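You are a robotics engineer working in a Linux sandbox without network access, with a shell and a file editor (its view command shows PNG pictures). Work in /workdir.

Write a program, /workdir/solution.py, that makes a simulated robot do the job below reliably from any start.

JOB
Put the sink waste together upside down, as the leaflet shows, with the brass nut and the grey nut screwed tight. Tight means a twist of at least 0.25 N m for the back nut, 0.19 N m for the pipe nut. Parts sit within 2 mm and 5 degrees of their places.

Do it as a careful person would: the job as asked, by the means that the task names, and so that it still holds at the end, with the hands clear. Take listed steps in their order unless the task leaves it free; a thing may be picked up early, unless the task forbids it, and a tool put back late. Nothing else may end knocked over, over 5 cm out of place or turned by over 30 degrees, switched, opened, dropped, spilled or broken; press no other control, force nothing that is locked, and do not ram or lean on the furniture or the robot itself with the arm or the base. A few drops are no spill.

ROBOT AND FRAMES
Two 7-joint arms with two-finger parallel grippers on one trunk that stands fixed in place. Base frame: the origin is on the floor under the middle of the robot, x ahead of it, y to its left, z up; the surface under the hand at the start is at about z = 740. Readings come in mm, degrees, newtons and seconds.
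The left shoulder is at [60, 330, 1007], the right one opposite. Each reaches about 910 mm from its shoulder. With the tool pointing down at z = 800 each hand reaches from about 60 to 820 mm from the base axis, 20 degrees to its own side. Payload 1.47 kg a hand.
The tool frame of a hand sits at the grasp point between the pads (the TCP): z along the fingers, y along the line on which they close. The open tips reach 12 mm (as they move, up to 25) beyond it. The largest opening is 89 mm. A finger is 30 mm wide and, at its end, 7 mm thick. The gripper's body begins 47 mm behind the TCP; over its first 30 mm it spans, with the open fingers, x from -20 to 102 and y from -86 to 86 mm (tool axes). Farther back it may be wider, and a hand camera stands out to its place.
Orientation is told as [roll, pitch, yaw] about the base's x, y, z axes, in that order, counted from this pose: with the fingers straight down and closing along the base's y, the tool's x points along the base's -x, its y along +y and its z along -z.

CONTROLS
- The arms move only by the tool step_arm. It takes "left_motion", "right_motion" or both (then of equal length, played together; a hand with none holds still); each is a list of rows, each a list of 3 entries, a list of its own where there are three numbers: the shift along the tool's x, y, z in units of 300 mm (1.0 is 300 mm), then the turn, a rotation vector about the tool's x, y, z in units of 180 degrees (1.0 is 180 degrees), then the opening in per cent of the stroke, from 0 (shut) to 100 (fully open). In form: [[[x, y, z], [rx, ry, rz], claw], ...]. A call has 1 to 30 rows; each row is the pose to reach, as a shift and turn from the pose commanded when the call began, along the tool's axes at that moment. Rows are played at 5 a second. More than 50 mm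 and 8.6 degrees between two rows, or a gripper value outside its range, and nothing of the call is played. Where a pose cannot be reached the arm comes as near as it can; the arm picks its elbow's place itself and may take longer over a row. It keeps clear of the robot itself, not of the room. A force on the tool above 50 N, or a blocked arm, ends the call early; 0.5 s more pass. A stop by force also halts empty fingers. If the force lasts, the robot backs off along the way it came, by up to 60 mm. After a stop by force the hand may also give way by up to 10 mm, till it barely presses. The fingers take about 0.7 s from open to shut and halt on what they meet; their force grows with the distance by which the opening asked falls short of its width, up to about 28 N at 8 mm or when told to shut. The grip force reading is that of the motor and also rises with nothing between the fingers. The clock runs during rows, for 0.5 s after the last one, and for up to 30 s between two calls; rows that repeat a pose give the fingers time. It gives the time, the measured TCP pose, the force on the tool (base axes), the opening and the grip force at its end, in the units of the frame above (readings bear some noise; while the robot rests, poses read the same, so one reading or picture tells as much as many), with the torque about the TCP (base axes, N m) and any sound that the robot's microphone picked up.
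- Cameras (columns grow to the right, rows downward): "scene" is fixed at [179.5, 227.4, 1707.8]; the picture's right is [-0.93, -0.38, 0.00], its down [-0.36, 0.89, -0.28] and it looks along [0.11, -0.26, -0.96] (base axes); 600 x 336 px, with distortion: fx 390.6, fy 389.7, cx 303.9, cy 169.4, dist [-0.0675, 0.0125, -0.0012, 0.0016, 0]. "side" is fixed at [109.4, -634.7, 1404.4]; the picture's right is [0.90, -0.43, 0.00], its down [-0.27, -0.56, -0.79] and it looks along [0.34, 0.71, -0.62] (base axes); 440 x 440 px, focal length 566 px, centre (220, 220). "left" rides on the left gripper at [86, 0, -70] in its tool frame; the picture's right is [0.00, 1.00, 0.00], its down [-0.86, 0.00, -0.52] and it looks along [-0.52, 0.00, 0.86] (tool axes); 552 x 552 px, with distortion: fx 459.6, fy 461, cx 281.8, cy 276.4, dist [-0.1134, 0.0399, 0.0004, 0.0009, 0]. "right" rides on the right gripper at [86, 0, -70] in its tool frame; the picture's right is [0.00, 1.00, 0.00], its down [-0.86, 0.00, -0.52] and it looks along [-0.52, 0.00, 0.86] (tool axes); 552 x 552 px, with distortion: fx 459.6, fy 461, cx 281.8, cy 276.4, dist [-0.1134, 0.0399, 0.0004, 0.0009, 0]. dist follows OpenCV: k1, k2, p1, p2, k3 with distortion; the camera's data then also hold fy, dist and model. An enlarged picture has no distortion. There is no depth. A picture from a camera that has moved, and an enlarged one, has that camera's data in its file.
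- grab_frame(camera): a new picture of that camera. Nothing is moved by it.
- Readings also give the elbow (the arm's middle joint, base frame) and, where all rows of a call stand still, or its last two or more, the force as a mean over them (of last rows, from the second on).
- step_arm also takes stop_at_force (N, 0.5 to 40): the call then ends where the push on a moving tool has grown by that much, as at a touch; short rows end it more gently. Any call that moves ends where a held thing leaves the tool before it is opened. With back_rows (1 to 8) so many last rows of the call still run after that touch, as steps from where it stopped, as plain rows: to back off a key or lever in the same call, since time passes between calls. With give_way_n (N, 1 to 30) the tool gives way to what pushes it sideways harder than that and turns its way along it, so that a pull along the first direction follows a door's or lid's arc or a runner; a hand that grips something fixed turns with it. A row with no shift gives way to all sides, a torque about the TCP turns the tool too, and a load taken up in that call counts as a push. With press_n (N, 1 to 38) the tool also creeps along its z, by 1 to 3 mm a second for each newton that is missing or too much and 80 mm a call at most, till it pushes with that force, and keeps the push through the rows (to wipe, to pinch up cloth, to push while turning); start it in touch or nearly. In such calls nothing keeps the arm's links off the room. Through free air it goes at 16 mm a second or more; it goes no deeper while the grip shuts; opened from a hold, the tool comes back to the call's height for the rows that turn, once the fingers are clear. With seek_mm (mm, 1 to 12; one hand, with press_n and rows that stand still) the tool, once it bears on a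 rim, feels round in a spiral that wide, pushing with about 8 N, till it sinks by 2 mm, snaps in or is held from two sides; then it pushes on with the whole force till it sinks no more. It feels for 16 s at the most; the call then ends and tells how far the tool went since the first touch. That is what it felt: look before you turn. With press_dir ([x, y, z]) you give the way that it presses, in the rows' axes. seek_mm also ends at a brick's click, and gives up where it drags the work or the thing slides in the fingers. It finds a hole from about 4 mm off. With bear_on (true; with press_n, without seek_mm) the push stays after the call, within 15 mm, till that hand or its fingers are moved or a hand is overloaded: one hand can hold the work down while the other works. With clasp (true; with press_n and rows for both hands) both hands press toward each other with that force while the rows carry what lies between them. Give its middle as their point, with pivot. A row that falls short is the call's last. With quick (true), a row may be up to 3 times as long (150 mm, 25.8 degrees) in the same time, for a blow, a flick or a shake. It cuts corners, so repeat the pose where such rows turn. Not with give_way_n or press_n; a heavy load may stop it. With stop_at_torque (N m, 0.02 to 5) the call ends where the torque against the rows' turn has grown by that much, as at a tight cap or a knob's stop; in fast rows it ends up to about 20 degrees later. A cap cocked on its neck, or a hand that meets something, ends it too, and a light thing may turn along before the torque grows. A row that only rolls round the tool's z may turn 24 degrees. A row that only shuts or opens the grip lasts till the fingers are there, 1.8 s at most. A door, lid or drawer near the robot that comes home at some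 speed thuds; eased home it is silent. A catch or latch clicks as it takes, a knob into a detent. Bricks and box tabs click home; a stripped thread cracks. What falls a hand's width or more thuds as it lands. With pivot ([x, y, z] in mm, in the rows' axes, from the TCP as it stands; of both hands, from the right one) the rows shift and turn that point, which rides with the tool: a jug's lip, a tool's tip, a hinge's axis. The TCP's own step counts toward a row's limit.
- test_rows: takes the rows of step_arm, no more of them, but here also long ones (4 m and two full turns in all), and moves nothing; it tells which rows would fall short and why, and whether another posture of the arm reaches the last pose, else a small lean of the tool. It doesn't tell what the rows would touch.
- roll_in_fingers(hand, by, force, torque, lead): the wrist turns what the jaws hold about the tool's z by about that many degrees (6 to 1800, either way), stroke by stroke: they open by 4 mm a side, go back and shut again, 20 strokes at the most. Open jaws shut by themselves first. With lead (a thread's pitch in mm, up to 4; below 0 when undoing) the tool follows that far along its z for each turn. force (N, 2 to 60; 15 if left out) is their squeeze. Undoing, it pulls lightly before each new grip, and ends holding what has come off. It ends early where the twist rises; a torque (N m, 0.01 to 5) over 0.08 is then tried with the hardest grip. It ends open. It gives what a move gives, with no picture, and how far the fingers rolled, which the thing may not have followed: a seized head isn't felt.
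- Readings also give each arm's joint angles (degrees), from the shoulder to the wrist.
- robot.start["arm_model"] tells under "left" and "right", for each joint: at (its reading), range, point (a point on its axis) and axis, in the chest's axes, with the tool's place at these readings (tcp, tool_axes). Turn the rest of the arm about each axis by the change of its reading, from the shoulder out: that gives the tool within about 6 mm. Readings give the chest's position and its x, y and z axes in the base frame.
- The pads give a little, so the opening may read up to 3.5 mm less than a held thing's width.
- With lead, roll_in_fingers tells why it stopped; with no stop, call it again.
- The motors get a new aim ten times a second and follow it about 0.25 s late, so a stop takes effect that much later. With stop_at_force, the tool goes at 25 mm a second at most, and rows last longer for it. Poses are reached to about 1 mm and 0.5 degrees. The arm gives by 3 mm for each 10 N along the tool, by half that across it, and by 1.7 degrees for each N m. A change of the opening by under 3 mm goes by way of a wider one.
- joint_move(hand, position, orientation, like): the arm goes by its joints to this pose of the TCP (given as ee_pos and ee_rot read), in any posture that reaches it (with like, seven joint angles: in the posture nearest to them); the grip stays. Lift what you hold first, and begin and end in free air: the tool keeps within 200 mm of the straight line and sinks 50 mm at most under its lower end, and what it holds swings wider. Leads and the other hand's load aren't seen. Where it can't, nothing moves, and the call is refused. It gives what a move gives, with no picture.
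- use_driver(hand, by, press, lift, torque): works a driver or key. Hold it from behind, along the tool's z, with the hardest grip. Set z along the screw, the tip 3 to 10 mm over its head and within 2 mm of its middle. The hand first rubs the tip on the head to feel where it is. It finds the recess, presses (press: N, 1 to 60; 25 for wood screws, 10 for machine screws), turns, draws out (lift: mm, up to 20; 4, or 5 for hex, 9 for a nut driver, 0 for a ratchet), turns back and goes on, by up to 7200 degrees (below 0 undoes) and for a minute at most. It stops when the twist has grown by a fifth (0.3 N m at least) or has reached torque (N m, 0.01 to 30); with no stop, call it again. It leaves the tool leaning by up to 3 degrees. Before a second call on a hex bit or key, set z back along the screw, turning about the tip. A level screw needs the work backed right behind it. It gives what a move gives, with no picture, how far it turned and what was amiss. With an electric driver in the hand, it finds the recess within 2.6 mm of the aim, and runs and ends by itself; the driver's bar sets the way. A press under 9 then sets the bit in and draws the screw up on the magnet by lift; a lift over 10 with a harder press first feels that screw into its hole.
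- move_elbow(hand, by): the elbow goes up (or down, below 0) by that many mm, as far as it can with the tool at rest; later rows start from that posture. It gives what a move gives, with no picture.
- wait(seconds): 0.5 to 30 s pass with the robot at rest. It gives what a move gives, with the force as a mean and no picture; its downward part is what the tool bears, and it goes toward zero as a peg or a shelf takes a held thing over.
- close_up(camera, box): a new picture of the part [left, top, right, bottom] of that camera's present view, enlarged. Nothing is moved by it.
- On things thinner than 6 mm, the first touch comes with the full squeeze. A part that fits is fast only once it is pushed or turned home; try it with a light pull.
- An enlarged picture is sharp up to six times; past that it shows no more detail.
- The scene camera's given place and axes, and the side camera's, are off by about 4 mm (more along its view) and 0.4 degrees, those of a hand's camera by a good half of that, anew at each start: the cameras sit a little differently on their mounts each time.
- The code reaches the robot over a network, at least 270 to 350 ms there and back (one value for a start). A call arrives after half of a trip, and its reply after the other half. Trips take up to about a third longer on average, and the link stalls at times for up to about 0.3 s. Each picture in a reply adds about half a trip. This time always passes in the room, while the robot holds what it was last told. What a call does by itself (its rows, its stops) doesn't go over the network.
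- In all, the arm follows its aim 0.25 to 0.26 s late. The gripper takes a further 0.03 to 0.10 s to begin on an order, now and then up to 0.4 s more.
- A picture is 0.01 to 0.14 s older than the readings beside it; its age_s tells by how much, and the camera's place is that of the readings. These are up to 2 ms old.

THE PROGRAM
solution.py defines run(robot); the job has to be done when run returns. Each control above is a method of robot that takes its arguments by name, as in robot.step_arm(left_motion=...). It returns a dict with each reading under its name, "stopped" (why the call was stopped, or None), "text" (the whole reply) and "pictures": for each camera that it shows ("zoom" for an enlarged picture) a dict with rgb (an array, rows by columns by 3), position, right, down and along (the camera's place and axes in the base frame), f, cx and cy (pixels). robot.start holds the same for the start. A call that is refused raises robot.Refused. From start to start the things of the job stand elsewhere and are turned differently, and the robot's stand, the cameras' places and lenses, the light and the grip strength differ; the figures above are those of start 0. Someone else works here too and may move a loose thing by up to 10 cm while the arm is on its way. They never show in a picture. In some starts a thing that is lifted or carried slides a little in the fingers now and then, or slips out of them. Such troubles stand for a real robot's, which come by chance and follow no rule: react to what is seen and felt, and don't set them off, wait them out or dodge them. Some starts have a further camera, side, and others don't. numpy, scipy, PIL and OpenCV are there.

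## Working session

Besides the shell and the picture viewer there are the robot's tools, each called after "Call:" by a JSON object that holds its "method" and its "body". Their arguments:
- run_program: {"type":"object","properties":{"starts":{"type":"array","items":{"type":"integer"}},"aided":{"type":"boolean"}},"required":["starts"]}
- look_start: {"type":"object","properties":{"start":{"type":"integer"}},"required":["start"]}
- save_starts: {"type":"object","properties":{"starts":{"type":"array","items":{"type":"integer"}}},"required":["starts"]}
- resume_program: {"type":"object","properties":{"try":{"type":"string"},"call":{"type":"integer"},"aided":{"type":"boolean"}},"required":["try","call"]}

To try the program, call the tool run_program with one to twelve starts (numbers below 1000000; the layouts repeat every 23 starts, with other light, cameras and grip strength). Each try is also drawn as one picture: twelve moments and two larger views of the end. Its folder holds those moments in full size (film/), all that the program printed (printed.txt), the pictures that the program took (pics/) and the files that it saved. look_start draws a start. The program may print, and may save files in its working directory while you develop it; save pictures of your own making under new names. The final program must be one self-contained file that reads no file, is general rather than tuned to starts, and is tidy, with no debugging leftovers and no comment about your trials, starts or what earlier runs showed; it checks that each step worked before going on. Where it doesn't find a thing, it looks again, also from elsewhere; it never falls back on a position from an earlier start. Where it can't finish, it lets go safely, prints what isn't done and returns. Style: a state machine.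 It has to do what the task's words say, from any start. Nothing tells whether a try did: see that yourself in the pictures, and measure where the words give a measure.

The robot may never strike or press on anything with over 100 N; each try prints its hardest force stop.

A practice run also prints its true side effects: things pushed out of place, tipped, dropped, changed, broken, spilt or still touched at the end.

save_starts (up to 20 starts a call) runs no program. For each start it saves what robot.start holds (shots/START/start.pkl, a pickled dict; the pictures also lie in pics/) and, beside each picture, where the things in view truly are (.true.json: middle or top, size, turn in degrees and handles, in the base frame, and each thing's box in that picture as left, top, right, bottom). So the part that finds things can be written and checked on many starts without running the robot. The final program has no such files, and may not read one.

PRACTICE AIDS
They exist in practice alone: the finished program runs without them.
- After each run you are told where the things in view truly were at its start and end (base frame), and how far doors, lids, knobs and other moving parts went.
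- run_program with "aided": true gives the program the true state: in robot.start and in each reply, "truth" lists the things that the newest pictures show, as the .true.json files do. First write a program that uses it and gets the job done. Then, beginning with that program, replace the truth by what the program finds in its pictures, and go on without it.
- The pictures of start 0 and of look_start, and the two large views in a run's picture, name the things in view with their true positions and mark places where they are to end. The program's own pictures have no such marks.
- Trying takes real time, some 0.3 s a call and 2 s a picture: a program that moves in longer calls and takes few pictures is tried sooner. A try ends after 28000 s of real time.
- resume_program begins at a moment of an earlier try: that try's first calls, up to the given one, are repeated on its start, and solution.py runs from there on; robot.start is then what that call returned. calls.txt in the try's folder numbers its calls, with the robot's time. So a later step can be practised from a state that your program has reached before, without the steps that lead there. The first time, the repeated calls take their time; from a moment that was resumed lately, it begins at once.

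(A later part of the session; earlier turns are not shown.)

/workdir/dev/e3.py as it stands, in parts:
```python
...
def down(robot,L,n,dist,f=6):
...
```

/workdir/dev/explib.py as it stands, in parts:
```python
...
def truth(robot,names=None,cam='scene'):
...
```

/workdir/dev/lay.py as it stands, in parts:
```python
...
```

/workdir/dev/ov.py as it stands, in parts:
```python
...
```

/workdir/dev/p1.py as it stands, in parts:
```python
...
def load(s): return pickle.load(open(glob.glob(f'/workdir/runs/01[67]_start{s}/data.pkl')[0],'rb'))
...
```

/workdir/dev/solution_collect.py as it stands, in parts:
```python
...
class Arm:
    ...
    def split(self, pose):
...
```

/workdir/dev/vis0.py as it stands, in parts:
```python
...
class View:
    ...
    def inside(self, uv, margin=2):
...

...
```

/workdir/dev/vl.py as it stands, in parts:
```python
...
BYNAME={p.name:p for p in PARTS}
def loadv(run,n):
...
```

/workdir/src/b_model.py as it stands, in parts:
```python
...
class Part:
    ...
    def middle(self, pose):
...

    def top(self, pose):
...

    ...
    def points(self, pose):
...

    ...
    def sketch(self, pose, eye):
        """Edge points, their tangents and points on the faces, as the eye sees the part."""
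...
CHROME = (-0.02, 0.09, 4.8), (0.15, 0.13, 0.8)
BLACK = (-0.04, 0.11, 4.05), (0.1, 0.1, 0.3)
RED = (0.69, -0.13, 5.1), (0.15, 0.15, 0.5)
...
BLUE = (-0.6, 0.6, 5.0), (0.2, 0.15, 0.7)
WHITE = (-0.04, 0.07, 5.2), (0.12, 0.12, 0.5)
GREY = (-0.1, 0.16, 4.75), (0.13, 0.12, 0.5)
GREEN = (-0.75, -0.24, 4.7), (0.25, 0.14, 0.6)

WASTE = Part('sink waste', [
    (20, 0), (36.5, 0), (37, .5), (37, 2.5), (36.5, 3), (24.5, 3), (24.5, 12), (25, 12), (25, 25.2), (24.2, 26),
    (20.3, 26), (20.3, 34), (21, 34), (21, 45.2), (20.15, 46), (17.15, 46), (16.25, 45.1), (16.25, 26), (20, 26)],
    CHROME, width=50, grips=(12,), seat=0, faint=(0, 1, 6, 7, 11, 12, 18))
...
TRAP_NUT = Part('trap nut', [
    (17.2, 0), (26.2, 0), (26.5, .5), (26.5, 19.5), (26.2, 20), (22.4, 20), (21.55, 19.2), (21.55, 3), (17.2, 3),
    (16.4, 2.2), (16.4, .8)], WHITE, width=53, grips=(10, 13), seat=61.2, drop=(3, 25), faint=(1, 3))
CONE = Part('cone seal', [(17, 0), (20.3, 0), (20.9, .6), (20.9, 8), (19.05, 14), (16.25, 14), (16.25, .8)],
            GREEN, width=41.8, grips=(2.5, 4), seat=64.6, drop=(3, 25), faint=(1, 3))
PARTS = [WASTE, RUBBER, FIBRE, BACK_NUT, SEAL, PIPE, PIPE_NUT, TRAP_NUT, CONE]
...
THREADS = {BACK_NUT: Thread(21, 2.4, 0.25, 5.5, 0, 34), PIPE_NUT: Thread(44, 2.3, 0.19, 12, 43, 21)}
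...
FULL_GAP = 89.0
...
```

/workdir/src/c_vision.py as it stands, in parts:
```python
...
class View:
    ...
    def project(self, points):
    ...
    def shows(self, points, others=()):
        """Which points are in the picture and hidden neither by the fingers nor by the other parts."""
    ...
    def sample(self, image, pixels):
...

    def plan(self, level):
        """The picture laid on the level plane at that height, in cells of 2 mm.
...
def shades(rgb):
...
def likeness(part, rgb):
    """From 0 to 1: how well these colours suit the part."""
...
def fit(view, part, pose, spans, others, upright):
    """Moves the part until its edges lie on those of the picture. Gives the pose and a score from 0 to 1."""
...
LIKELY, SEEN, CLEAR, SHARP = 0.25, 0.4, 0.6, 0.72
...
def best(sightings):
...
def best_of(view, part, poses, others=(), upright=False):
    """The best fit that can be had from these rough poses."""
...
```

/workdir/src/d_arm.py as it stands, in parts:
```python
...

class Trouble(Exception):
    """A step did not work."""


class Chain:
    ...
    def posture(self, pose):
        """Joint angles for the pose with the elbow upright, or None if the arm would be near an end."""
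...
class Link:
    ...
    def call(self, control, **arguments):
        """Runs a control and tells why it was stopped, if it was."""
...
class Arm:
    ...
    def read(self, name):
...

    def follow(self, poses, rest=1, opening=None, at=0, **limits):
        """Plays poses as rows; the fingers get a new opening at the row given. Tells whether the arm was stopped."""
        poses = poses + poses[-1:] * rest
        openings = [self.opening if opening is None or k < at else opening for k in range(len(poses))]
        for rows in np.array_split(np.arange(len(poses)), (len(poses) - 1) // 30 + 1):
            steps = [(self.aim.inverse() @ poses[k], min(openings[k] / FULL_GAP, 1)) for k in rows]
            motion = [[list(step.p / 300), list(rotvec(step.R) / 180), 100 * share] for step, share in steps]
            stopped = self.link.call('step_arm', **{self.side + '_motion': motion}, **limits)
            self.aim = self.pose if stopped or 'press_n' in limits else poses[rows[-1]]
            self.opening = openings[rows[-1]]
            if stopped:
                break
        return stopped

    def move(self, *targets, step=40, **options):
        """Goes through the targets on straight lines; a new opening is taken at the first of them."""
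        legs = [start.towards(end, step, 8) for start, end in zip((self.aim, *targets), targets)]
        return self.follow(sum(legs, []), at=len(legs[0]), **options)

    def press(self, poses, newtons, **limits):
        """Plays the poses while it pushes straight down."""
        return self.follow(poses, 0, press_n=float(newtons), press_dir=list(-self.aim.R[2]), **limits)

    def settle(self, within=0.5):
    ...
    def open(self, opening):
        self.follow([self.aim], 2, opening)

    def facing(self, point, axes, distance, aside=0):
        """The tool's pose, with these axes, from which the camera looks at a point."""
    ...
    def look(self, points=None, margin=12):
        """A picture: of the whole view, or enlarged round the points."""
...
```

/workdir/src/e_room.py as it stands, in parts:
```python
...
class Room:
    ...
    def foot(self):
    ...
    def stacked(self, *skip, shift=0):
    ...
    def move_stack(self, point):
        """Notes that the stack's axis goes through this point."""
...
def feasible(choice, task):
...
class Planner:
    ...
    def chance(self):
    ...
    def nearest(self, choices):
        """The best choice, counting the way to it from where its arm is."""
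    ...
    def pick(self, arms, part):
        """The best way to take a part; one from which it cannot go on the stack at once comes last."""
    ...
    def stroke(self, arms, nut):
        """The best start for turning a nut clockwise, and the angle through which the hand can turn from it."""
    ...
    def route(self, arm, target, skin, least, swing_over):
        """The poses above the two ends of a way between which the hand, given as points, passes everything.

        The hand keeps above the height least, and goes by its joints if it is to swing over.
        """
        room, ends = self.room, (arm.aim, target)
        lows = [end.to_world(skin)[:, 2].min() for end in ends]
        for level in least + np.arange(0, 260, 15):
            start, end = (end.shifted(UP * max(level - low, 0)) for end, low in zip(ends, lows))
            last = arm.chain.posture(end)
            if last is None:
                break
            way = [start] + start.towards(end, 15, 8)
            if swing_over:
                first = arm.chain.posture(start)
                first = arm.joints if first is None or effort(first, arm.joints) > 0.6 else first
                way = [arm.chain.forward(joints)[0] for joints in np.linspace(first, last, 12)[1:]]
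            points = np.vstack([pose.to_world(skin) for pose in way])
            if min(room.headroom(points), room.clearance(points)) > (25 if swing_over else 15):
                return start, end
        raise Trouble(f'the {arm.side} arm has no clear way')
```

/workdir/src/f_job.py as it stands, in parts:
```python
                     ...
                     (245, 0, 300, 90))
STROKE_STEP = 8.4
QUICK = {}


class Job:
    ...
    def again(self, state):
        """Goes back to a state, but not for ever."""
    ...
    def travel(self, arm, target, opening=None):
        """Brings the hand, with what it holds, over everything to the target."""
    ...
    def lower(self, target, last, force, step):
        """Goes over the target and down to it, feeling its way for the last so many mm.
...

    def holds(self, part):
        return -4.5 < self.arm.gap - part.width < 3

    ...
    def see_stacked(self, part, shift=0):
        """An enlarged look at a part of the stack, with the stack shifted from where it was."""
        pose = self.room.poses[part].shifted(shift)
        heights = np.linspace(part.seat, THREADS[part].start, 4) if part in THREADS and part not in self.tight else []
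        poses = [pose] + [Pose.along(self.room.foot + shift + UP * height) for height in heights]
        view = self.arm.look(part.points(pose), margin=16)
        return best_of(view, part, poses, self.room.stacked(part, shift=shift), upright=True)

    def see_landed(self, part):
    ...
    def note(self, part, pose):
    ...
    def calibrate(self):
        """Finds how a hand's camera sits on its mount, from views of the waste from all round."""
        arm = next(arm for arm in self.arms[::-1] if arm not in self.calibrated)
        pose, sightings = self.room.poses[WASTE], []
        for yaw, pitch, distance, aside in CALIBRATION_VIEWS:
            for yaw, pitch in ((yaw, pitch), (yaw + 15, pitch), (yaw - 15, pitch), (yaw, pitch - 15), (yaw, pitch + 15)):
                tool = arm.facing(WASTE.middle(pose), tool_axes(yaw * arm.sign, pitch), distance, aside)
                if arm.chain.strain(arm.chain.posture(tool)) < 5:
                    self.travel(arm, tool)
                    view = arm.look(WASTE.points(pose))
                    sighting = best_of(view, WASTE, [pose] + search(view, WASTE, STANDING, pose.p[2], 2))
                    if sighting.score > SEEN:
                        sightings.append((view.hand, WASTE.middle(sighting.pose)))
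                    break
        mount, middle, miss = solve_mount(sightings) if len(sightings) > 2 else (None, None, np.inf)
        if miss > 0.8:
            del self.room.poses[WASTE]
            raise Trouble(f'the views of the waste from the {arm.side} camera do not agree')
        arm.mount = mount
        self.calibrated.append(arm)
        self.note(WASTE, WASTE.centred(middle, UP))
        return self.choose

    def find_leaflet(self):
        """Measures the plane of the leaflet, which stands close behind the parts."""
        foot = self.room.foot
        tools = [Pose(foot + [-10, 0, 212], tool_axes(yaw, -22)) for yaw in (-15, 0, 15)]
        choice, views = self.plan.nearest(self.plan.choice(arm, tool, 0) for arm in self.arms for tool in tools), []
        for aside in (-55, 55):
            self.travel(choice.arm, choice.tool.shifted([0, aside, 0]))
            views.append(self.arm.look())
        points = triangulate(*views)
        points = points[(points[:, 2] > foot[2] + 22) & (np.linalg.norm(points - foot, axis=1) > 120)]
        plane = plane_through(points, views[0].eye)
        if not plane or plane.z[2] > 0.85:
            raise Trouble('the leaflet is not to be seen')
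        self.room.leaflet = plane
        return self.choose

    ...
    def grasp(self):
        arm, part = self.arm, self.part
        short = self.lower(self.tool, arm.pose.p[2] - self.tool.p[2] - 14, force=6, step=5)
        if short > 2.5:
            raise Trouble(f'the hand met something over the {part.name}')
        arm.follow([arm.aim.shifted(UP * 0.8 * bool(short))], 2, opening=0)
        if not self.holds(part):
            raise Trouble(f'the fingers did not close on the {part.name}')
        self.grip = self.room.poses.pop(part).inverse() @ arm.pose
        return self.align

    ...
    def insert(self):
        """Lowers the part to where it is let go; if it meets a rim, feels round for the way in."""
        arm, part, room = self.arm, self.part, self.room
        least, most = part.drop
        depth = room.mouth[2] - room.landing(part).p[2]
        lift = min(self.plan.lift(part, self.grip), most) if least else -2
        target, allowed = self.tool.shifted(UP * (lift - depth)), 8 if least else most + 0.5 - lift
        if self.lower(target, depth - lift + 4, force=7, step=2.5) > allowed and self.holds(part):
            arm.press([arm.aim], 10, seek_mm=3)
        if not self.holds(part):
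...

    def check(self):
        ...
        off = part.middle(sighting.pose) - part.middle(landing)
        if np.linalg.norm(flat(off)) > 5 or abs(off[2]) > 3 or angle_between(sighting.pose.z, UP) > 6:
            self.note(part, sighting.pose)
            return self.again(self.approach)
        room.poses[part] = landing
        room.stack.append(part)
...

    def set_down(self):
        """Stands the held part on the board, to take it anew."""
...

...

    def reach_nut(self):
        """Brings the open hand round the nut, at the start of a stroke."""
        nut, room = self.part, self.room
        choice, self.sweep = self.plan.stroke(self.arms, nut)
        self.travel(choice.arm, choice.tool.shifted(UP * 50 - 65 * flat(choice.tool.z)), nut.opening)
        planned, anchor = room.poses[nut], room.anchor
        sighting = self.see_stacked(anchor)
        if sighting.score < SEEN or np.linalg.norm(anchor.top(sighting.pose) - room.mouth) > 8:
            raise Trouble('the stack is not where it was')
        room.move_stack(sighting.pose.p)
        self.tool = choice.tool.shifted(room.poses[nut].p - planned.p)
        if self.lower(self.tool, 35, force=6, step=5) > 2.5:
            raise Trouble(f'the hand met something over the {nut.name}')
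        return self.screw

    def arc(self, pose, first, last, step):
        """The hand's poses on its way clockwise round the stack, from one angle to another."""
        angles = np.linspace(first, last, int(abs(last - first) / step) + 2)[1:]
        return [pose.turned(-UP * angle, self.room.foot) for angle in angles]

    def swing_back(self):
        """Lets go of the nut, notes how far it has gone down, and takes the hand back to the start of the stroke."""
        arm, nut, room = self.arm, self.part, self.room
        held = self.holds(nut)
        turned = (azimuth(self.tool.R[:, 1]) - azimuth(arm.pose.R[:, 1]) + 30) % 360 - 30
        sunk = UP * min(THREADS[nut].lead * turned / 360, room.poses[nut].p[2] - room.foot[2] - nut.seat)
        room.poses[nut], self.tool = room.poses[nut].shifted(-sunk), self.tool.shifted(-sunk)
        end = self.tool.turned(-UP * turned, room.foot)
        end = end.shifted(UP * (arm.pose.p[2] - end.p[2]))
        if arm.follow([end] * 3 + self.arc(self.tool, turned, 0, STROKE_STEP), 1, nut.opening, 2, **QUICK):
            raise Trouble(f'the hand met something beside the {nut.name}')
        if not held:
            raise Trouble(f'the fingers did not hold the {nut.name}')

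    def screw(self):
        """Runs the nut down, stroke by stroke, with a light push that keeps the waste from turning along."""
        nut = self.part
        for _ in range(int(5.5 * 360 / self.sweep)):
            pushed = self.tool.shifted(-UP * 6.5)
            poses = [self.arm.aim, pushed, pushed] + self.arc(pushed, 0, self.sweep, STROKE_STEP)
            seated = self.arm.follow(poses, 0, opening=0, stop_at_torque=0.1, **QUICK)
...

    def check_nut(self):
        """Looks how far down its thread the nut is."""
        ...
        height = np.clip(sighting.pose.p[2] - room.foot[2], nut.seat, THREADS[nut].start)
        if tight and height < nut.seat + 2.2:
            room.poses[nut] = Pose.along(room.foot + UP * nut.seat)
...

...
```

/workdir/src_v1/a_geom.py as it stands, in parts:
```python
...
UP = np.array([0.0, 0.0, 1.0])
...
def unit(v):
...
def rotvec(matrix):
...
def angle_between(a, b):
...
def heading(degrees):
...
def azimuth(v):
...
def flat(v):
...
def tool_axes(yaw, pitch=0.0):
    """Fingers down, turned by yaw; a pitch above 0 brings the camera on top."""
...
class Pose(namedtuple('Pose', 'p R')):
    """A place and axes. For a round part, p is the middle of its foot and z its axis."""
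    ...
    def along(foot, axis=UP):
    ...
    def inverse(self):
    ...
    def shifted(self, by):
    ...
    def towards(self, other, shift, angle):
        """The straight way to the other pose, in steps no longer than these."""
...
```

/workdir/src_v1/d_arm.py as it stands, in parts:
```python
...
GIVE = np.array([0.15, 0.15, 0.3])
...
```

View /workdir/view/a.png

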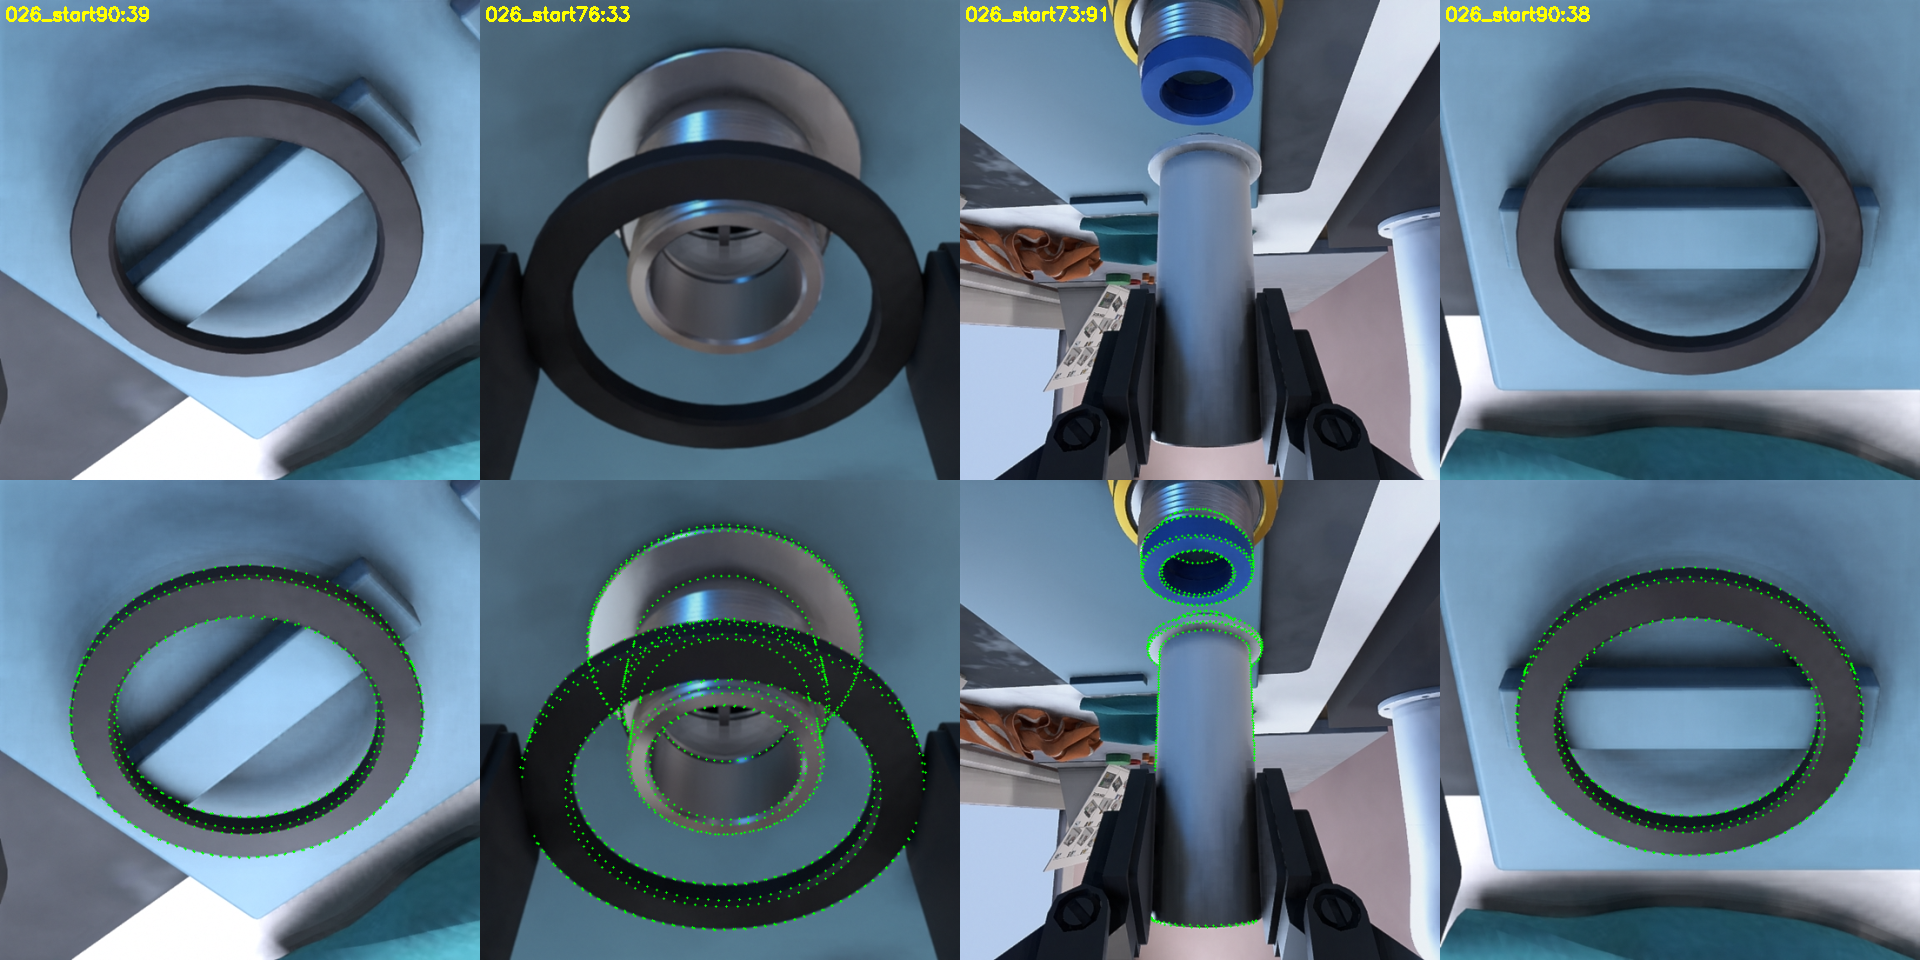

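```bash
cd /workdir; ls runs | wc -l; grep -liE "left the|slip|slid|thud" runs/*/printed.txt runs/*/calls.txt 2>/dev/null | head -20; grep -hoiE ".{60}(left the tool|leaves the|slipp|slid|thud).{60}" runs/*/printed.txt | head; cat dev/p5.py; head -5 runs/026_start71/calls.txt | cut -c1-300
```

```text
58
runs/025_start0/printed.txt
runs/026_start69/printed.txt
runs/026_start70/printed.txt
runs/026_start76/printed.txt
runs/026_start79/printed.txt
runs/026_start84/printed.txt
runs/026_start88/printed.txt
runs/026_start90/printed.txt
 0, 34, -105] stopped in row 3 (right hand): the held thing left the tool; the commanded pose is now the measured one ["right joints 
1, 2, 50, 107] stopped in row 3 (left hand): the held thing left the tool; the commanded pose is now the measured one ["left joints a
-2, 39, -122] stopped in row 3 (right hand): the held thing left the tool; the commanded pose is now the measured one ["right joints 
, 0, 39, -53] stopped in row 3 (right hand): the held thing left the tool; the commanded pose is now the measured one ["right joints 
-1, 37, -107] stopped in row 3 (right hand): the held thing left the tool; the commanded pose is now the measured one ["right joints 
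 0, 25, -70] stopped in row 22 (right hand): the held thing left the tool; the commanded pose is now the measured one ["right joints 
, -3, 32, 105] stopped in row 3 (left hand): the held thing left the tool; the commanded pose is now the measured one ["left joints a
, -2, 31, 113] stopped in row 2 (left hand): the held thing left the tool; the commanded pose is now the measured one ["left joints a
, -2, 32, 142] stopped in row 3 (left hand): the held thing left the tool; the commanded pose is now the measured one ["left joints a
2, 1, 42, 107] stopped in row 3 (left hand): the held thing left the tool; the commanded pose is now the measured one ["left joints a
exec(open('/workdir/dev/p1.py').read().split('def one')[0])
from lay import things
class R: start=pickle.load(open('/workdir/shots/0/start.pkl','rb'))
def one(s):
    data,T=load(s); room=Room(); th=things(s); T={**th,**T}
    W=WASTE.centred(np.array(T['sink waste']['centre'],float),UP); room.poses[WASTE]=W
    views=[mk(data[f'leaf{k}']) for k in (0,1)]
    P=triangulate(*views); P=P[(P[:,2]>770)&(np.linalg.norm(P-room.foot,axis=1)>120)]
    room.leaflet=plane_through(P,views[0].eye)
    room.board=Block(W,np.array([101,240.]))
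    for part in PARTS[1:]:
        t=T[part.name]; c=np.array(t['centre'],float); tilt=t.get('tilt',0)
        if tilt>80:
            v=[mk(data[k]) for k in data if k.startswith('hover_tail') and k.endswith('zoom')][0]
            P=search(v,part,LYING,744,1,lambda p:np.linalg.norm(p-c)<70,lambda p:np.linalg.norm(part.middle(p)-c)<25)
            ax=refine(v,part,P[0]).pose.z
        else: ax=turn([0,tilt*np.sign(c[0]-W.p[0]),0])@UP
        room.poses[part]=part.centred(c,ax)
    room.bars=[Block(room.poses[p],BAR_HALF) for p in (RUBBER,FIBRE)]
    link=Link(R); arms=[Arm(link,x) for x in ('left','right')]
    link.readings=dict(R.start)
    for a in arms: link.readings[a.side+'_joint angles']=a.chain.posture(a.home)
    plan=Planner(room); out=f'== {s%23} W {W.p}\n'
    for part in PARTS[1:]:
        t0=time.time(); ch=plan.pick(arms,part); t1=time.time()-t0
        out+=f'  {part.name:14s} {(room.poses[part].p-W.p)[:2].astype(int)} t{angle_between(room.poses[part].z,UP):.0f} cost {ch.cost:.1f} ({t1:.1f}s) '
        if ch.arm:
            g=room.poses[part].inverse()@ch.tool; pts=ch.tool.to_world(hand_skin(*part.gaps))
            out+=f'{ch.arm.side[0]} yaw {azimuth(-ch.tool.R[:,0]):.0f} pitch {np.degrees(np.arctan2(g.R[2,0],-g.R[2,2])):.0f} h {g.p[2]:.0f} clear {room.clearance(pts,[part]):.0f} head {room.headroom(pts):.1f}'
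            del room.poses[part]
            f=plan.nearest(plan.fittings(ch.arm,part,g)); out+=f' | fit {f.cost:.1f} lift {plan.lift(part,g)}'
            if f.arm: out+=f' yaw {azimuth(-f.tool.R[:,0]):.0f} hover {(plan.hover(f,part,g)@g.inverse()).p-room.mouth}'
        room.poses[part]=room.landing(part); room.stack.append(part)
        if part in THREADS:
            c,sw=plan.stroke(arms,part); out+=f'\n      stroke {c.cost:.1f} {c.arm and c.arm.side} {c.arm and azimuth(-c.tool.R[:,0]):.0f} sweep {sw}'
            room.poses[part]=Pose.along(room.foot+UP*part.seat)
        out+='\n'
    return out
if __name__=='__main__':
    for o in Pool(2).imap(one,[int(a) for a in sys.argv[1:]] or range(46,69)): print(o,end='',flush=True)
1 3.0 s joint_move
2 5.5 s joint_move
3 5.9 s grab_frame
4 7.1 s close_up
5 10.8 s step_arm
```

```bash
cd /workdir; export OMP_NUM_THREADS=1; cat > dev/col.py <<'EOF'
exec(open('/workdir/dev/vl.py').read())
import os
rows={}
for d in sorted(glob.glob('/workdir/runs/02[5-9]_*')+glob.glob('/workdir/runs/03*')):
    run=os.path.basename(d)
    for f in sorted(glob.glob(d+'/v*.fit')):
        n=int(f[-7:-4]); v=loadv(run,n); done=set()
        for name,pose,others,_ in v.fits:
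            if pose is None or name in done or name not in v.truth: continue
            part=BYNAME[name]; pose=Pose(*pose)
            if np.linalg.norm(part.middle(pose)-v.truth[name]['centre'])>5: continue
            done.add(name); others=[(BYNAME[a],Pose(*b)) for a,b in others]
            faces=part.sketch(pose,v.eye)[2]; faces=faces[v.shows(faces,others)]
            if not len(faces): continue
            rgb=v.sample(v.rgb,v.project(faces)[None])[0]
            rows.setdefault(name,[]).append((run,n,rgb,fit(v,part,pose,(1,),others,False)[1]))
pickle.dump(rows,open('/workdir/dev/col.pkl','wb'))
for name,r in rows.items():
    part=BYNAME[name]; m=np.array([likeness(part,x[2]).mean() for x in r]); s=np.array([np.median(shades(x[2]),0) for x in r]); e=np.array([x[3] for x in r])
    np.set_printoptions(precision=2)
    print(name,len(r),'match min/5%/med',np.percentile(m,[0,5,50]),'edge',np.percentile(e,[0,5,50]),'model',part.colour.ravel()); print('    shades lo',s.min(0),'med',np.median(s,0),'hi',s.max(0))
EOF
time python dev/col.py
```

```text
sink waste 282 match min/5%/med [0.45 0.58 0.76] edge [0.49 0.68 0.74] model [-0.02  0.09  4.8   0.15  0.13  0.8 ]
    shades lo [-0.16 -0.07  4.26] med [-0.02  0.12  4.68] hi [0.08 0.23 5.32]
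fibre washer 73 match min/5%/med [0.62 0.73 0.91] edge [0.68 0.74 0.8 ] model [ 0.69 -0.13  5.1   0.15  0.15  0.5 ]
    shades lo [ 0.64 -0.17  4.68] med [ 0.71 -0.11  5.02] hi [ 0.77 -0.04  5.53]
back nut 183 match min/5%/med [0.04 0.57 0.75] edge [0.54 0.68 0.77] model [ 0.22 -0.8   4.7   0.15  0.3   0.8 ]
    shades lo [ 0.   -1.12  4.18] med [ 0.26 -0.9   4.67] hi [0.33 0.01 5.56]
collar seal 58 match min/5%/med [0.46 0.66 0.88] edge [0.62 0.71 0.81] model [-0.6   0.6   5.    0.2   0.15  0.7 ]
    shades lo [-0.69  0.51  4.62] med [-0.62  0.62  5.15] hi [-0.41  0.7   5.56]
cone seal 32 match min/5%/med [0.45 0.49 0.69] edge [0.71 0.77 0.88] model [-0.75 -0.24  4.7   0.25  0.14  0.6 ]
    shades lo [-0.87 -0.39  4.03] med [-0.75 -0.32  4.52] hi [-0.63 -0.22  5.27]
rubber washer 54 match min/5%/med [0.21 0.34 0.65] edge [0.64 0.7  0.79] model [-0.04  0.11  4.05  0.1   0.1   0.3 ]
    shades lo [-0.1   0.06  3.61] med [-0.04  0.13  4.03] hi [0.02 0.18 4.6 ]
pipe nut 46 match min/5%/med [0.39 0.49 0.78] edge [0.56 0.63 0.79] model [-0.1   0.16  4.75  0.13  0.12  0.5 ]
    shades lo [-0.17  0.07  4.27] med [-0.07  0.14  4.75] hi [0.03 0.19 5.34]
trap nut 29 match min/5%/med [0.53 0.58 0.83] edge [0.65 0.67 0.75] model [-0.04  0.07  5.2   0.12  0.12  0.5 ]
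    shades lo [-0.07  0.01  4.61] med [-0.03  0.06  5.07] hi [0.01 0.13 5.36]
tail pipe 66 match min/5%/med [0.35 0.41 0.75] edge [0.47 0.61 0.76] model [-0.04  0.07  5.2   0.12  0.12  0.5 ]
    shades lo [-0.18  0.    4.23] med [-0.03  0.07  5.22] hi [0.03 0.21 5.55]
real	0m34.196s
user	0m31.552s
sys	0m1.270s
```

```bash
cd /workdir; cp -r src src_v2; python - <<'EOF'
import re
def sub(f,a,b,n=1):
    s=open(f).read(); assert s.count(a)>=1,(f,a); open(f,'w').write(s.replace(a,b,n))
m='src/b_model.py'
sub(m,"BLACK = (-0.04, 0.11, 4.05), (0.1, 0.1, 0.3)","BLACK = (-0.04, 0.12, 4.05), (0.1, 0.1, 0.5)")
sub(m,"WHITE = (-0.04, 0.07, 5.2), (0.12, 0.12, 0.5)","WHITE = (-0.04, 0.07, 5.15), (0.12, 0.12, 0.6)")
sub(m,"GREY = (-0.1, 0.16, 4.75), (0.13, 0.12, 0.5)","GREY = (-0.08, 0.15, 4.75), (0.13, 0.12, 0.55)")
sub(m,"GREEN = (-0.75, -0.24, 4.7), (0.25, 0.14, 0.6)","GREEN = (-0.75, -0.29, 4.6), (0.25, 0.16, 0.7)")
sub(m,"grips=(2.5, 4), seat=64.6","grips=(4, 2.5), seat=64.6")

d='src/d_arm.py'
sub(d,'''class Trouble(Exception):''','''GIVE = 0.47  # mm by which the hand yields to each newton


class Trouble(Exception):''')
sub(d,'''    def follow(self, poses, rest=1, opening=None, at=0, **limits):
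        """Plays poses as rows; the fingers get a new opening at the row given. Tells whether the arm was stopped."""
        poses = poses + poses[-1:] * rest
        openings = [self.opening if opening is None or k < at else opening for k in range(len(poses))]
        for rows in np.array_split(np.arange(len(poses)), (len(poses) - 1) // 30 + 1):
            steps = [(self.aim.inverse() @ poses[k], min(openings[k] / FULL_GAP, 1)) for k in rows]
            motion = [[list(step.p / 300), list(rotvec(step.R) / 180), 100 * share] for step, share in steps]
            stopped = self.link.call('step_arm', **{self.side + '_motion': motion}, **limits)
            self.aim = self.pose if stopped or 'press_n' in limits else poses[rows[-1]]
            self.opening = openings[rows[-1]]
            if stopped:
                break
        return stopped

    def move(self, *targets, step=40, **options):
        """Goes through the targets on straight lines; a new opening is taken at the first of them."""
        legs = [start.towards(end, step, 8) for start, end in zip((self.aim, *targets), targets)]
        return self.follow(sum(legs, []), at=len(legs[0]), **options)

    def press(self, poses, newtons, **limits):
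        """Plays the poses while it pushes straight down."""
        return self.follow(poses, 0, press_n=float(newtons), press_dir=list(-self.aim.R[2]), **limits)
''','''    def follow(self, steps, rest=1, **limits):
        """Plays a row for each step: a pose for the hand or an opening for the fingers. Tells why it was stopped."""
        rows = [(self.aim, self.opening)]
        for step in steps + steps[-1:] * rest:
            rows.append((step, rows[-1][1]) if isinstance(step, Pose) else (rows[-1][0], step))
        for first in range(1, len(rows), MOST_ROWS):
            batch = rows[first:first + MOST_ROWS]
            moves = [(self.aim.inverse() @ pose, min(opening / FULL_GAP, 1)) for pose, opening in batch]
            motion = [[list(move.p / 300), list(rotvec(move.R) / 180), 100 * share] for move, share in moves]
            stopped = self.link.call('step_arm', **{self.side + '_motion': motion}, **limits)
            self.aim, self.opening = batch[-1]
            if stopped:
                self.aim = self.pose
                return stopped
        return ''

    def move(self, *targets, step=40, opening=None, **options):
        """Goes through the targets on straight lines; a new opening is taken at the first of them."""
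        legs = [start.towards(end, step, 8) for start, end in zip((self.aim, *targets), targets)]
        legs[0] += [opening] * (opening not in (None, self.opening))
        return self.follow(sum(legs, []), **options)

    def press(self, poses, newtons, **limits):
        """Plays the poses while it pushes straight down, and then takes the push off. Tells why it was stopped."""
        stopped = self.follow(poses, 0, press_n=float(newtons), press_dir=list(-self.aim.R[2]), **limits)
        push = self.read('contact_force')[2]
        if push > 3:
            self.move(self.aim.shifted(UP * GIVE * push), step=8)
        self.aim = self.pose
        return stopped
''')
sub(d,"GIVE = 0.47  # mm by which the hand yields to each newton","MOST_ROWS = 30\nGIVE = 0.47  # mm by which the hand yields to each newton")
sub(d,"self.follow([self.aim], 2, opening)","self.follow([opening], 2)")

e='src/e_room.py'
sub(e,'''        for level in least + np.arange(0, 260, 15):
            start, end = (end.shifted(UP * max(level - low, 0)) for end, low in zip(ends, lows))
            last = arm.chain.posture(end)
            if last is None:
                break
''','''        inward = 0
        for level in least + np.arange(0, 260, 15):
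            start, end = (end.shifted(UP * max(level - low, 0)) for end, low in zip(ends, lows))
            toward_shoulder = unit(flat(arm.chain.shoulder - end.p))
            while swing_over and inward < 150 and arm.chain.posture(end.shifted(toward_shoulder * inward)) is None:
                inward += 30
            end = end.shifted(toward_shoulder * inward)
            last = arm.chain.posture(end)
            if last is None:
                break
''')

f='src/f_job.py'
sub(f,'''STROKE_STEP = 8.4
QUICK = {}
''','''LIGHT_PUSH = -7.5 * UP
''')
sub(f,'''        arm.follow([arm.aim.shifted(UP * 0.8 * bool(short))], 2, opening=0)
''','''        arm.follow([arm.aim.shifted(UP * 0.8 * bool(short)), 0])
''')
sub(f,'''        if self.lower(target, depth - lift + 4, force=7, step=2.5) > allowed and self.holds(part):''',
'''        if self.lower(target, depth - lift + 4, force=7 if least else 12, step=2.5) > allowed and self.holds(part):''')
sub(f,'''        choice, views = self.plan.nearest(self.plan.choice(arm, tool, 0) for arm in self.arms for tool in tools), []
''','''        choices = (self.plan.choice(arm, tool, 0) for arm in self.arms for tool in tools)
        choice, views = feasible(self.plan.nearest(choices), 'look at the leaflet'), []
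''')
sub(f,'''                tool = arm.facing(WASTE.middle(pose), tool_axes(yaw * arm.sign, pitch), distance, aside)
''','''                axes = tool_axes(yaw * arm.sign + 8 * self.plan.chance(), pitch)
                tool = arm.facing(WASTE.middle(pose), axes, distance, aside)
''')
sub(f,'''        view = self.arm.look(part.points(pose), margin=16)
        return best_of(view, part, poses, self.room.stacked(part, shift=shift), upright=True)
''','''        view = self.arm.look(part.points(pose), margin=20)
        found = best([])
        for aside in [0] + [heading(angle) * 7 for angle in range(0, 360, 60)]:
            if found.score < CLEAR:
                others = self.room.stacked(part, shift=shift + aside)
                found = best([found, best_of(view, part, [pose.shifted(aside) for pose in poses], others, True)])
        return found
''')
sub(f,'''        if np.linalg.norm(flat(off)) > 5 or abs(off[2]) > 3 or angle_between(sighting.pose.z, UP) > 6:
            self.note(part, sighting.pose)
            return self.again(self.approach)
''','''        askew = angle_between(sighting.pose.z, UP) > (2.5 if part is CONE else 6)
        if askew or np.linalg.norm(flat(off)) > 5 or abs(off[2]) > 3:
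            self.note(part, sighting.pose)
            return self.again(self.shake_down if part is CONE and np.linalg.norm(off) < 14 else self.approach)
''')
sub(f,'''    def set_down(self):''','''    def shake_down(self):
        """Lifts the trap nut a little and lowers it again, which rights a cone seal that is wedged inside."""
        self.surround(TRAP_NUT, self.plan.pick(self.arms, TRAP_NUT))
        low = self.arm.aim
        self.arm.follow([0, *(low.shifted(UP * rise) for rise in (2, 4, 6, 6, 4, 2, 0, -1, -1)), TRAP_NUT.opening])
        return self.check

    def set_down(self):''')
s=open(f).read()
a=s.index("    def reach_nut(self):"); b=s.index("    def check_nut(self):")
s=s[:a]+'''    def reach_nut(self):
        """Closes the hand on the nut, at the start of a stroke."""
        choice, self.sweep = self.plan.stroke(self.arms, self.part)
        self.surround(self.part, choice)
        self.take_nut([])
        return self.screw

    def arc(self, pose, first, last, step):
        """The hand's poses on its way clockwise round the stack, from one angle to another."""
        angles = np.linspace(first, last, int(abs(last - first) / step) + 2)[1:]
        return [pose.turned(-UP * angle, self.room.foot) for angle in angles]

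    def take_nut(self, way):
        """At the end of the way, grips the nut with a light push that keeps the waste from turning along."""
        pushed = self.tool.shifted(LIGHT_PUSH)
        if self.arm.follow([*way, 0, pushed], quick=True) or not self.holds(self.part):
            raise Trouble(f'the fingers did not close on the {self.part.name}')

    def swing_back(self):
        """Lets go of the nut, notes how far it has gone down, and takes it anew at the start of the stroke."""
        arm, nut, room = self.arm, self.part, self.room
        turned = (azimuth(self.tool.R[:, 1]) - azimuth(arm.pose.R[:, 1]) + 30) % 360 - 30
        sunk = UP * min(THREADS[nut].lead * turned / 360, room.poses[nut].p[2] - room.foot[2] - nut.seat)
        room.poses[nut], self.tool = room.poses[nut].shifted(-sunk), self.tool.shifted(-sunk)
        end = self.tool.turned(-UP * turned, room.foot)
        end = end.shifted(UP * (arm.pose.p[2] - end.p[2]))
        self.take_nut([end, end, nut.opening, *self.arc(self.tool, turned, 0, 16), self.tool, self.tool])

    def screw(self):
        """Runs the nut down, stroke by stroke, until the wrist feels it meet its seat."""
        nut, room = self.part, self.room
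        turns = (room.poses[nut].p[2] - room.foot[2] - nut.seat) / THREADS[nut].lead + 1.2
        for _ in range(math.ceil(turns * 360 / self.sweep)):
            seated = self.arm.follow(self.arc(self.arm.aim, 0, self.sweep, 8.4), 0, stop_at_torque=0.1)
            self.swing_back()
            if seated:
                break
        return self.tighten

    def twist(self, angle, factor):
        """Presses the stack on the board and turns the nut slowly; tells whether it stood so many times its twist."""
        arm, thread = self.arm, THREADS[self.part]
        poses = [arm.aim] * 5 + self.arc(arm.aim, 0, angle, 3)
        return 'torque' in arm.press(poses, thread.press, stop_at_torque=factor * thread.twist)

    def tighten(self):
        """Turns the nut until the wrist feels well over the twist asked for, and then a little more."""
        if self.twist(min(self.sweep - 15, 40), 1.3):
            self.twist(15, 1.6)
            self.tight.append(self.part)
        self.arm.open(self.part.opening)
        return self.check

'''+s[b:]
s=s.replace('''    def holds(self, part):''','''    def surround(self, part, choice):
        """Brings the open hand round a part of the stack, after a last look at where the stack is."""
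        room, anchor, planned = self.room, self.room.anchor, self.room.foot
        self.travel(choice.arm, choice.tool.shifted(UP * 50 - 65 * flat(choice.tool.z)), part.opening)
        sighting = self.see_stacked(anchor)
        if sighting.score < SEEN or np.linalg.norm(anchor.top(sighting.pose) - room.mouth) > 12:
            raise Trouble('the stack is not where it was')
        room.move_stack(sighting.pose.p)
        self.tool = choice.tool.shifted(room.foot - planned)
        if self.lower(self.tool, 35, force=6, step=5) > 2.5:
            raise Trouble(f'the hand met something over the {part.name}')

    def holds(self, part):''')
s=s.replace("if tight and height < nut.seat + 2.2:","if tight and height < nut.seat + 4:")
open(f,'w').write(s)
EOF
grep -n "follow(\|\.move(\|opening=" src/*.py
```

```text
src/d_arm.py:113:    def follow(self, steps, rest=1, **limits):
src/d_arm.py:129:    def move(self, *targets, step=40, opening=None, **options):
src/d_arm.py:133:        return self.follow(sum(legs, []), **options)
src/d_arm.py:137:        stopped = self.follow(poses, 0, press_n=float(newtons), press_dir=list(-self.aim.R[2]), **limits)
src/d_arm.py:140:            self.move(self.aim.shifted(UP * GIVE * push), step=8)
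src/d_arm.py:152:            self.move(target, step=20, rest=2)
src/d_arm.py:170:        self.follow([opening], 2)
src/f_job.py:54:    def travel(self, arm, target, opening=None):
src/f_job.py:76:        self.pass_through(way, opening=opening)
src/f_job.py:81:        if way and self.arm.move(*way, step=step, **options):
src/f_job.py:100:        return arm.pose.p[2] - target.p[2] if arm.move(*way(target), step=step, stop_at_force=force) else 0
src/f_job.py:317:        arm.follow([arm.aim.shifted(UP * 0.8 * bool(short)), 0])
src/f_job.py:399:        self.arm.follow([0, *(low.shifted(UP * rise) for rise in (2, 4, 6, 6, 4, 2, 0, -1, -1)), TRAP_NUT.opening])
src/f_job.py:427:        if self.arm.follow([*way, 0, pushed], quick=True) or not self.holds(self.part):
src/f_job.py:445:            seated = self.arm.follow(self.arc(self.arm.aim, 0, self.sweep, 8.4), 0, stop_at_torque=0.1)
```

```bash
cd /workdir; cat dev/lay.py; sed -n 1,20p dev/p1.py; python - <<'EOF'
import pickle,json,glob
s=pickle.load(open('/workdir/shots/2/start.pkl','rb')); print([k for k in s]); print(s['arm_model']['left']['range'])
print(glob.glob('/workdir/shots/2/pics/*'))
for t in json.load(open(glob.glob('/workdir/shots/2/pics/*scene.true.json')[0])): print(t)
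EOF
```

```text
import json,glob,numpy as np
def things(s):
    th={}
    for f in glob.glob('shots/*/pics/*.true.json'):
        if int(f.split('/')[1])%23==s%23:
            for t in json.load(open(f))['things']: th[t['name']]=t
    return th
P=['rubber washer','fibre washer','back nut','collar seal','tail pipe','pipe nut','trap nut','cone seal']
if __name__=='__main__':
  for s in range(23):
    th=things(s); w=np.array(th['sink waste']['centre'])
    lf=th.get('leaflet',{'centre':w,'yaw':-90})
    out=f"{s:2d} W{w[:2].astype(int)} L{(np.array(lf['centre'])-w)[:2].astype(int)}y{lf['yaw']+90:.0f} "
    for n in P[2:]:
        if n in th:
            t=th[n]; d=np.array(t['centre'])-w
            out+=f"|{n[:4]} {d[0]:4.0f},{d[1]:4.0f}"+(f" t{t['tilt']:.0f}" if t.get('tilt',0)>2 else '')
        else: out+=f"|{n[:4]} ?"
    print(out)
  print(json.dumps(things(2)['leaflet'])); print(json.dumps(things(2)['tail pipe'])); print(things(2).keys())
import glob,pickle,time,sys
sys.path.insert(0,'/workdir/dev')
exec(''.join(open(f).read() for f in sorted(glob.glob('/workdir/src/[a-f]_*.py'))))
np.set_printoptions(precision=1,suppress=True,linewidth=200)
from multiprocessing import Pool
def load(s): return pickle.load(open(glob.glob(f'/workdir/runs/01[67]_start{s}/data.pkl')[0],'rb'))
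def mk(e,mount=IDENTITY): return View(e['pic'],Pose(*e['pose']),float(e['gap']),mount)
def one(s):
    data,T=load(s); out=f'== {s} layout {s%23}\n'
    room=Room(); mounts={}
    W=WASTE.centred(np.array(T['sink waste']['centre'],float),UP)
    for side in ('left','right'):
        S=[]
        for k in range(6):
            v=mk(data[f'cal_{side}{k}_zoom']); g=best_of(v,WASTE,[W.shifted(np.array([2,-3,2]))]+search(v,WASTE,STANDING,748,2))
            if g.score>SEEN: S.append((v.hand,WASTE.middle(g.pose)))
        mounts[side],mid,miss=solve_mount(S); out+=f'{side} n{len(S)} miss {miss:.2f} err {mid-WASTE.middle(W)}\n'
    room.poses[WASTE]=WASTE.centred(mid,UP)
    views=[mk(data[f'leaf{k}'],mounts['left']) for k in (0,1)]
    P=triangulate(*views); P=P[(P[:,2]>770)&(np.linalg.norm(P-room.foot,axis=1)>120)]
['stopped', 'text', 't', 'left_ee_pos', 'left_ee_rot', 'left_contact_force', 'left_wrist_torque', 'left_finger_gap', 'left_grasp_force', 'left_joint angles', 'left_elbow', 'right_ee_pos', 'right_ee_rot', 'right_contact_force', 'right_wrist_torque', 'right_finger_gap', 'right_grasp_force', 'right_joint angles', 'right_elbow', 'chest position', 'chest axes', 'pictures', 'arm_model']
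[[-175.0, 175.0], [-116.0, 118.0], [-175.0, 175.0], [-3.0, 181.0], [-175.0, 175.0], [-95.0, 178.0], [-175.0, 175.0]]
['/workdir/shots/2/pics/000_scene.png', '/workdir/shots/2/pics/000_left.json', '/workdir/shots/2/pics/000_left.png', '/workdir/shots/2/pics/000_side.true.json', '/workdir/shots/2/pics/000_scene.json', '/workdir/shots/2/pics/000_scene.true.json', '/workdir/shots/2/pics/000_right.true.json', '/workdir/shots/2/pics/000_right.png', '/workdir/shots/2/pics/000_left.true.json', '/workdir/shots/2/pics/000_side.json', '/workdir/shots/2/pics/000_right.json', '/workdir/shots/2/pics/000_side.png']
time_s
things
```

```bash
cd /workdir; export OMP_NUM_THREADS=1; cat > dev/slide.py <<'EOF'
exec(open('/workdir/dev/vl.py').read())
import os,re
for d in sorted(sum((glob.glob(f'/workdir/runs/{a}_*') for a in sys.argv[1:]),[])):
    run=os.path.basename(d); L=open(d+'/printed.txt').read().split('\n'); out=[]
    for i,l in enumerate(L):
        if l.startswith('STATE align'):
            for m in L[i+1:]:
                if m.startswith('STATE'): break
                g=re.match(r'    SEE v(\d+) ',m)
                if g:
                    v=loadv(run,int(g[1])); name,pose,_,starts=v.fits[0]
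                    if pose is None: out.append(f'{name[:4]} none'); break
                    pose,exp=Pose(*pose),Pose(*starts[0]); part=BYNAME[name]
                    dd=v.hand.R.T@(part.middle(pose)-part.middle(exp))
                    out.append(f'{name[:4]} {dd[0]:.1f},{dd[1]:.1f},{dd[2]:.1f} a{angle_between(pose.z,exp.z):.0f}'); break
    print(run,' | '.join(out))
EOF
python dev/slide.py 025 026
```

```text
025_start0 rubb -0.0,1.1,-0.1 a0 | fibr 0.4,0.3,-0.2 a1
025_start2 rubb -0.5,-1.5,-0.3 a0 | fibr 0.2,0.4,-0.2 a0 | back 0.7,0.3,-0.2 a0 | coll 0.3,-1.6,-0.8 a3 | coll 0.5,0.4,-0.6 a0 | coll 0.1,0.3,-0.2 a1 | coll -0.3,-0.5,0.2 a1 | coll 0.1,-1.9,-0.4 a1 | tail -0.7,2.0,0.8 a2 | tail -0.1,-0.3,0.1 a1 | tail 0.2,-0.1,0.2 a0 | pipe -1.2,-0.2,0.7 a0 | trap 0.3,-0.2,0.1 a0 | cone 0.8,0.2,-1.0 a1
026_start69 rubb 0.0,-0.0,-0.5 a0 | fibr 0.3,0.2,-0.0 a1 | back -0.7,-0.4,0.1 a0
026_start70 rubb -0.6,-1.0,-0.3 a1 | fibr -0.1,-1.6,-0.0 a0 | back -0.3,-0.5,0.7 a0
026_start71 rubb 0.5,-0.8,0.2 a0 | fibr 0.1,-0.0,-0.0 a0 | back 1.3,1.3,-0.3 a0 | coll -0.1,0.1,-0.9 a0 | tail -2.3,0.4,1.7 a1 | pipe -0.4,-1.1,2.1 a1 | trap -0.3,-0.8,0.1 a0 | cone 0.2,-1.4,-0.7 a1
026_start72 
026_start73 rubb 0.5,1.0,-0.2 a0 | fibr -0.3,1.4,-0.0 a2 | back 0.2,0.6,0.2 a0 | coll -0.0,0.4,-0.1 a0 | tail -0.8,0.3,2.4 a4 | tail -0.2,0.1,0.2 a0 | pipe 0.3,-0.7,0.3 a0
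026_start74 rubb -0.2,-0.3,-0.3 a0 | fibr -0.5,1.2,-0.1 a0 | back -0.2,0.7,-0.1 a0 | coll 0.1,-1.4,-0.5 a1 | tail 0.8,0.6,-0.3 a0 | pipe -0.1,0.2,0.3 a1
026_start76 rubb -0.3,-0.7,-0.4 a0 | fibr -0.4,-0.7,-0.5 a1 | back 0.1,0.3,-1.0 a1 | coll 0.7,0.1,-0.0 a0 | tail 0.7,0.4,0.1 a2 | pipe -0.4,-0.3,-0.2 a1 | trap 0.8,1.3,0.0 a1 | cone -0.6,0.7,-0.3 a1
026_start79 rubb -0.1,-1.3,-0.2 a0 | fibr 0.1,0.7,-0.4 a1 | back 0.6,-0.3,0.3 a0 | coll -0.1,-0.2,0.2 a0 | tail -1.6,1.9,0.9 a1 | pipe -0.4,-1.5,1.0 a0 | trap -0.0,-0.9,0.0 a0 | cone -0.1,-1.0,-0.2 a2
026_start82 rubb -0.2,1.0,-0.2 a0 | fibr 0.3,-0.5,-0.1 a1 | back -0.4,-0.4,0.5 a0 | coll 0.2,0.5,-0.8 a0 | tail 0.0,0.8,0.2 a0 | pipe -1.3,1.9,0.7 a0 | trap -0.4,0.4,-0.0 a0 | cone 0.0,0.0,-0.4 a1
026_start84 rubb 0.8,0.2,-0.4 a0 | fibr 0.6,-0.5,0.1 a0 | back 0.7,0.5,-0.8 a0
026_start88 rubb -0.3,0.3,-0.3 a2 | fibr 0.2,1.0,-0.4 a2 | back -0.1,0.5,-0.1 a0
026_start90 rubb 0.1,1.0,-2.6 a4 | fibr 0.1,0.9,-1.8 a2 | back 0.7,1.3,-0.2 a1 | coll 0.9,-0.1,-0.7 a1 | tail 0.2,-0.5,-0.1 a0 | pipe -2.0,0.9,0.5 a1
```

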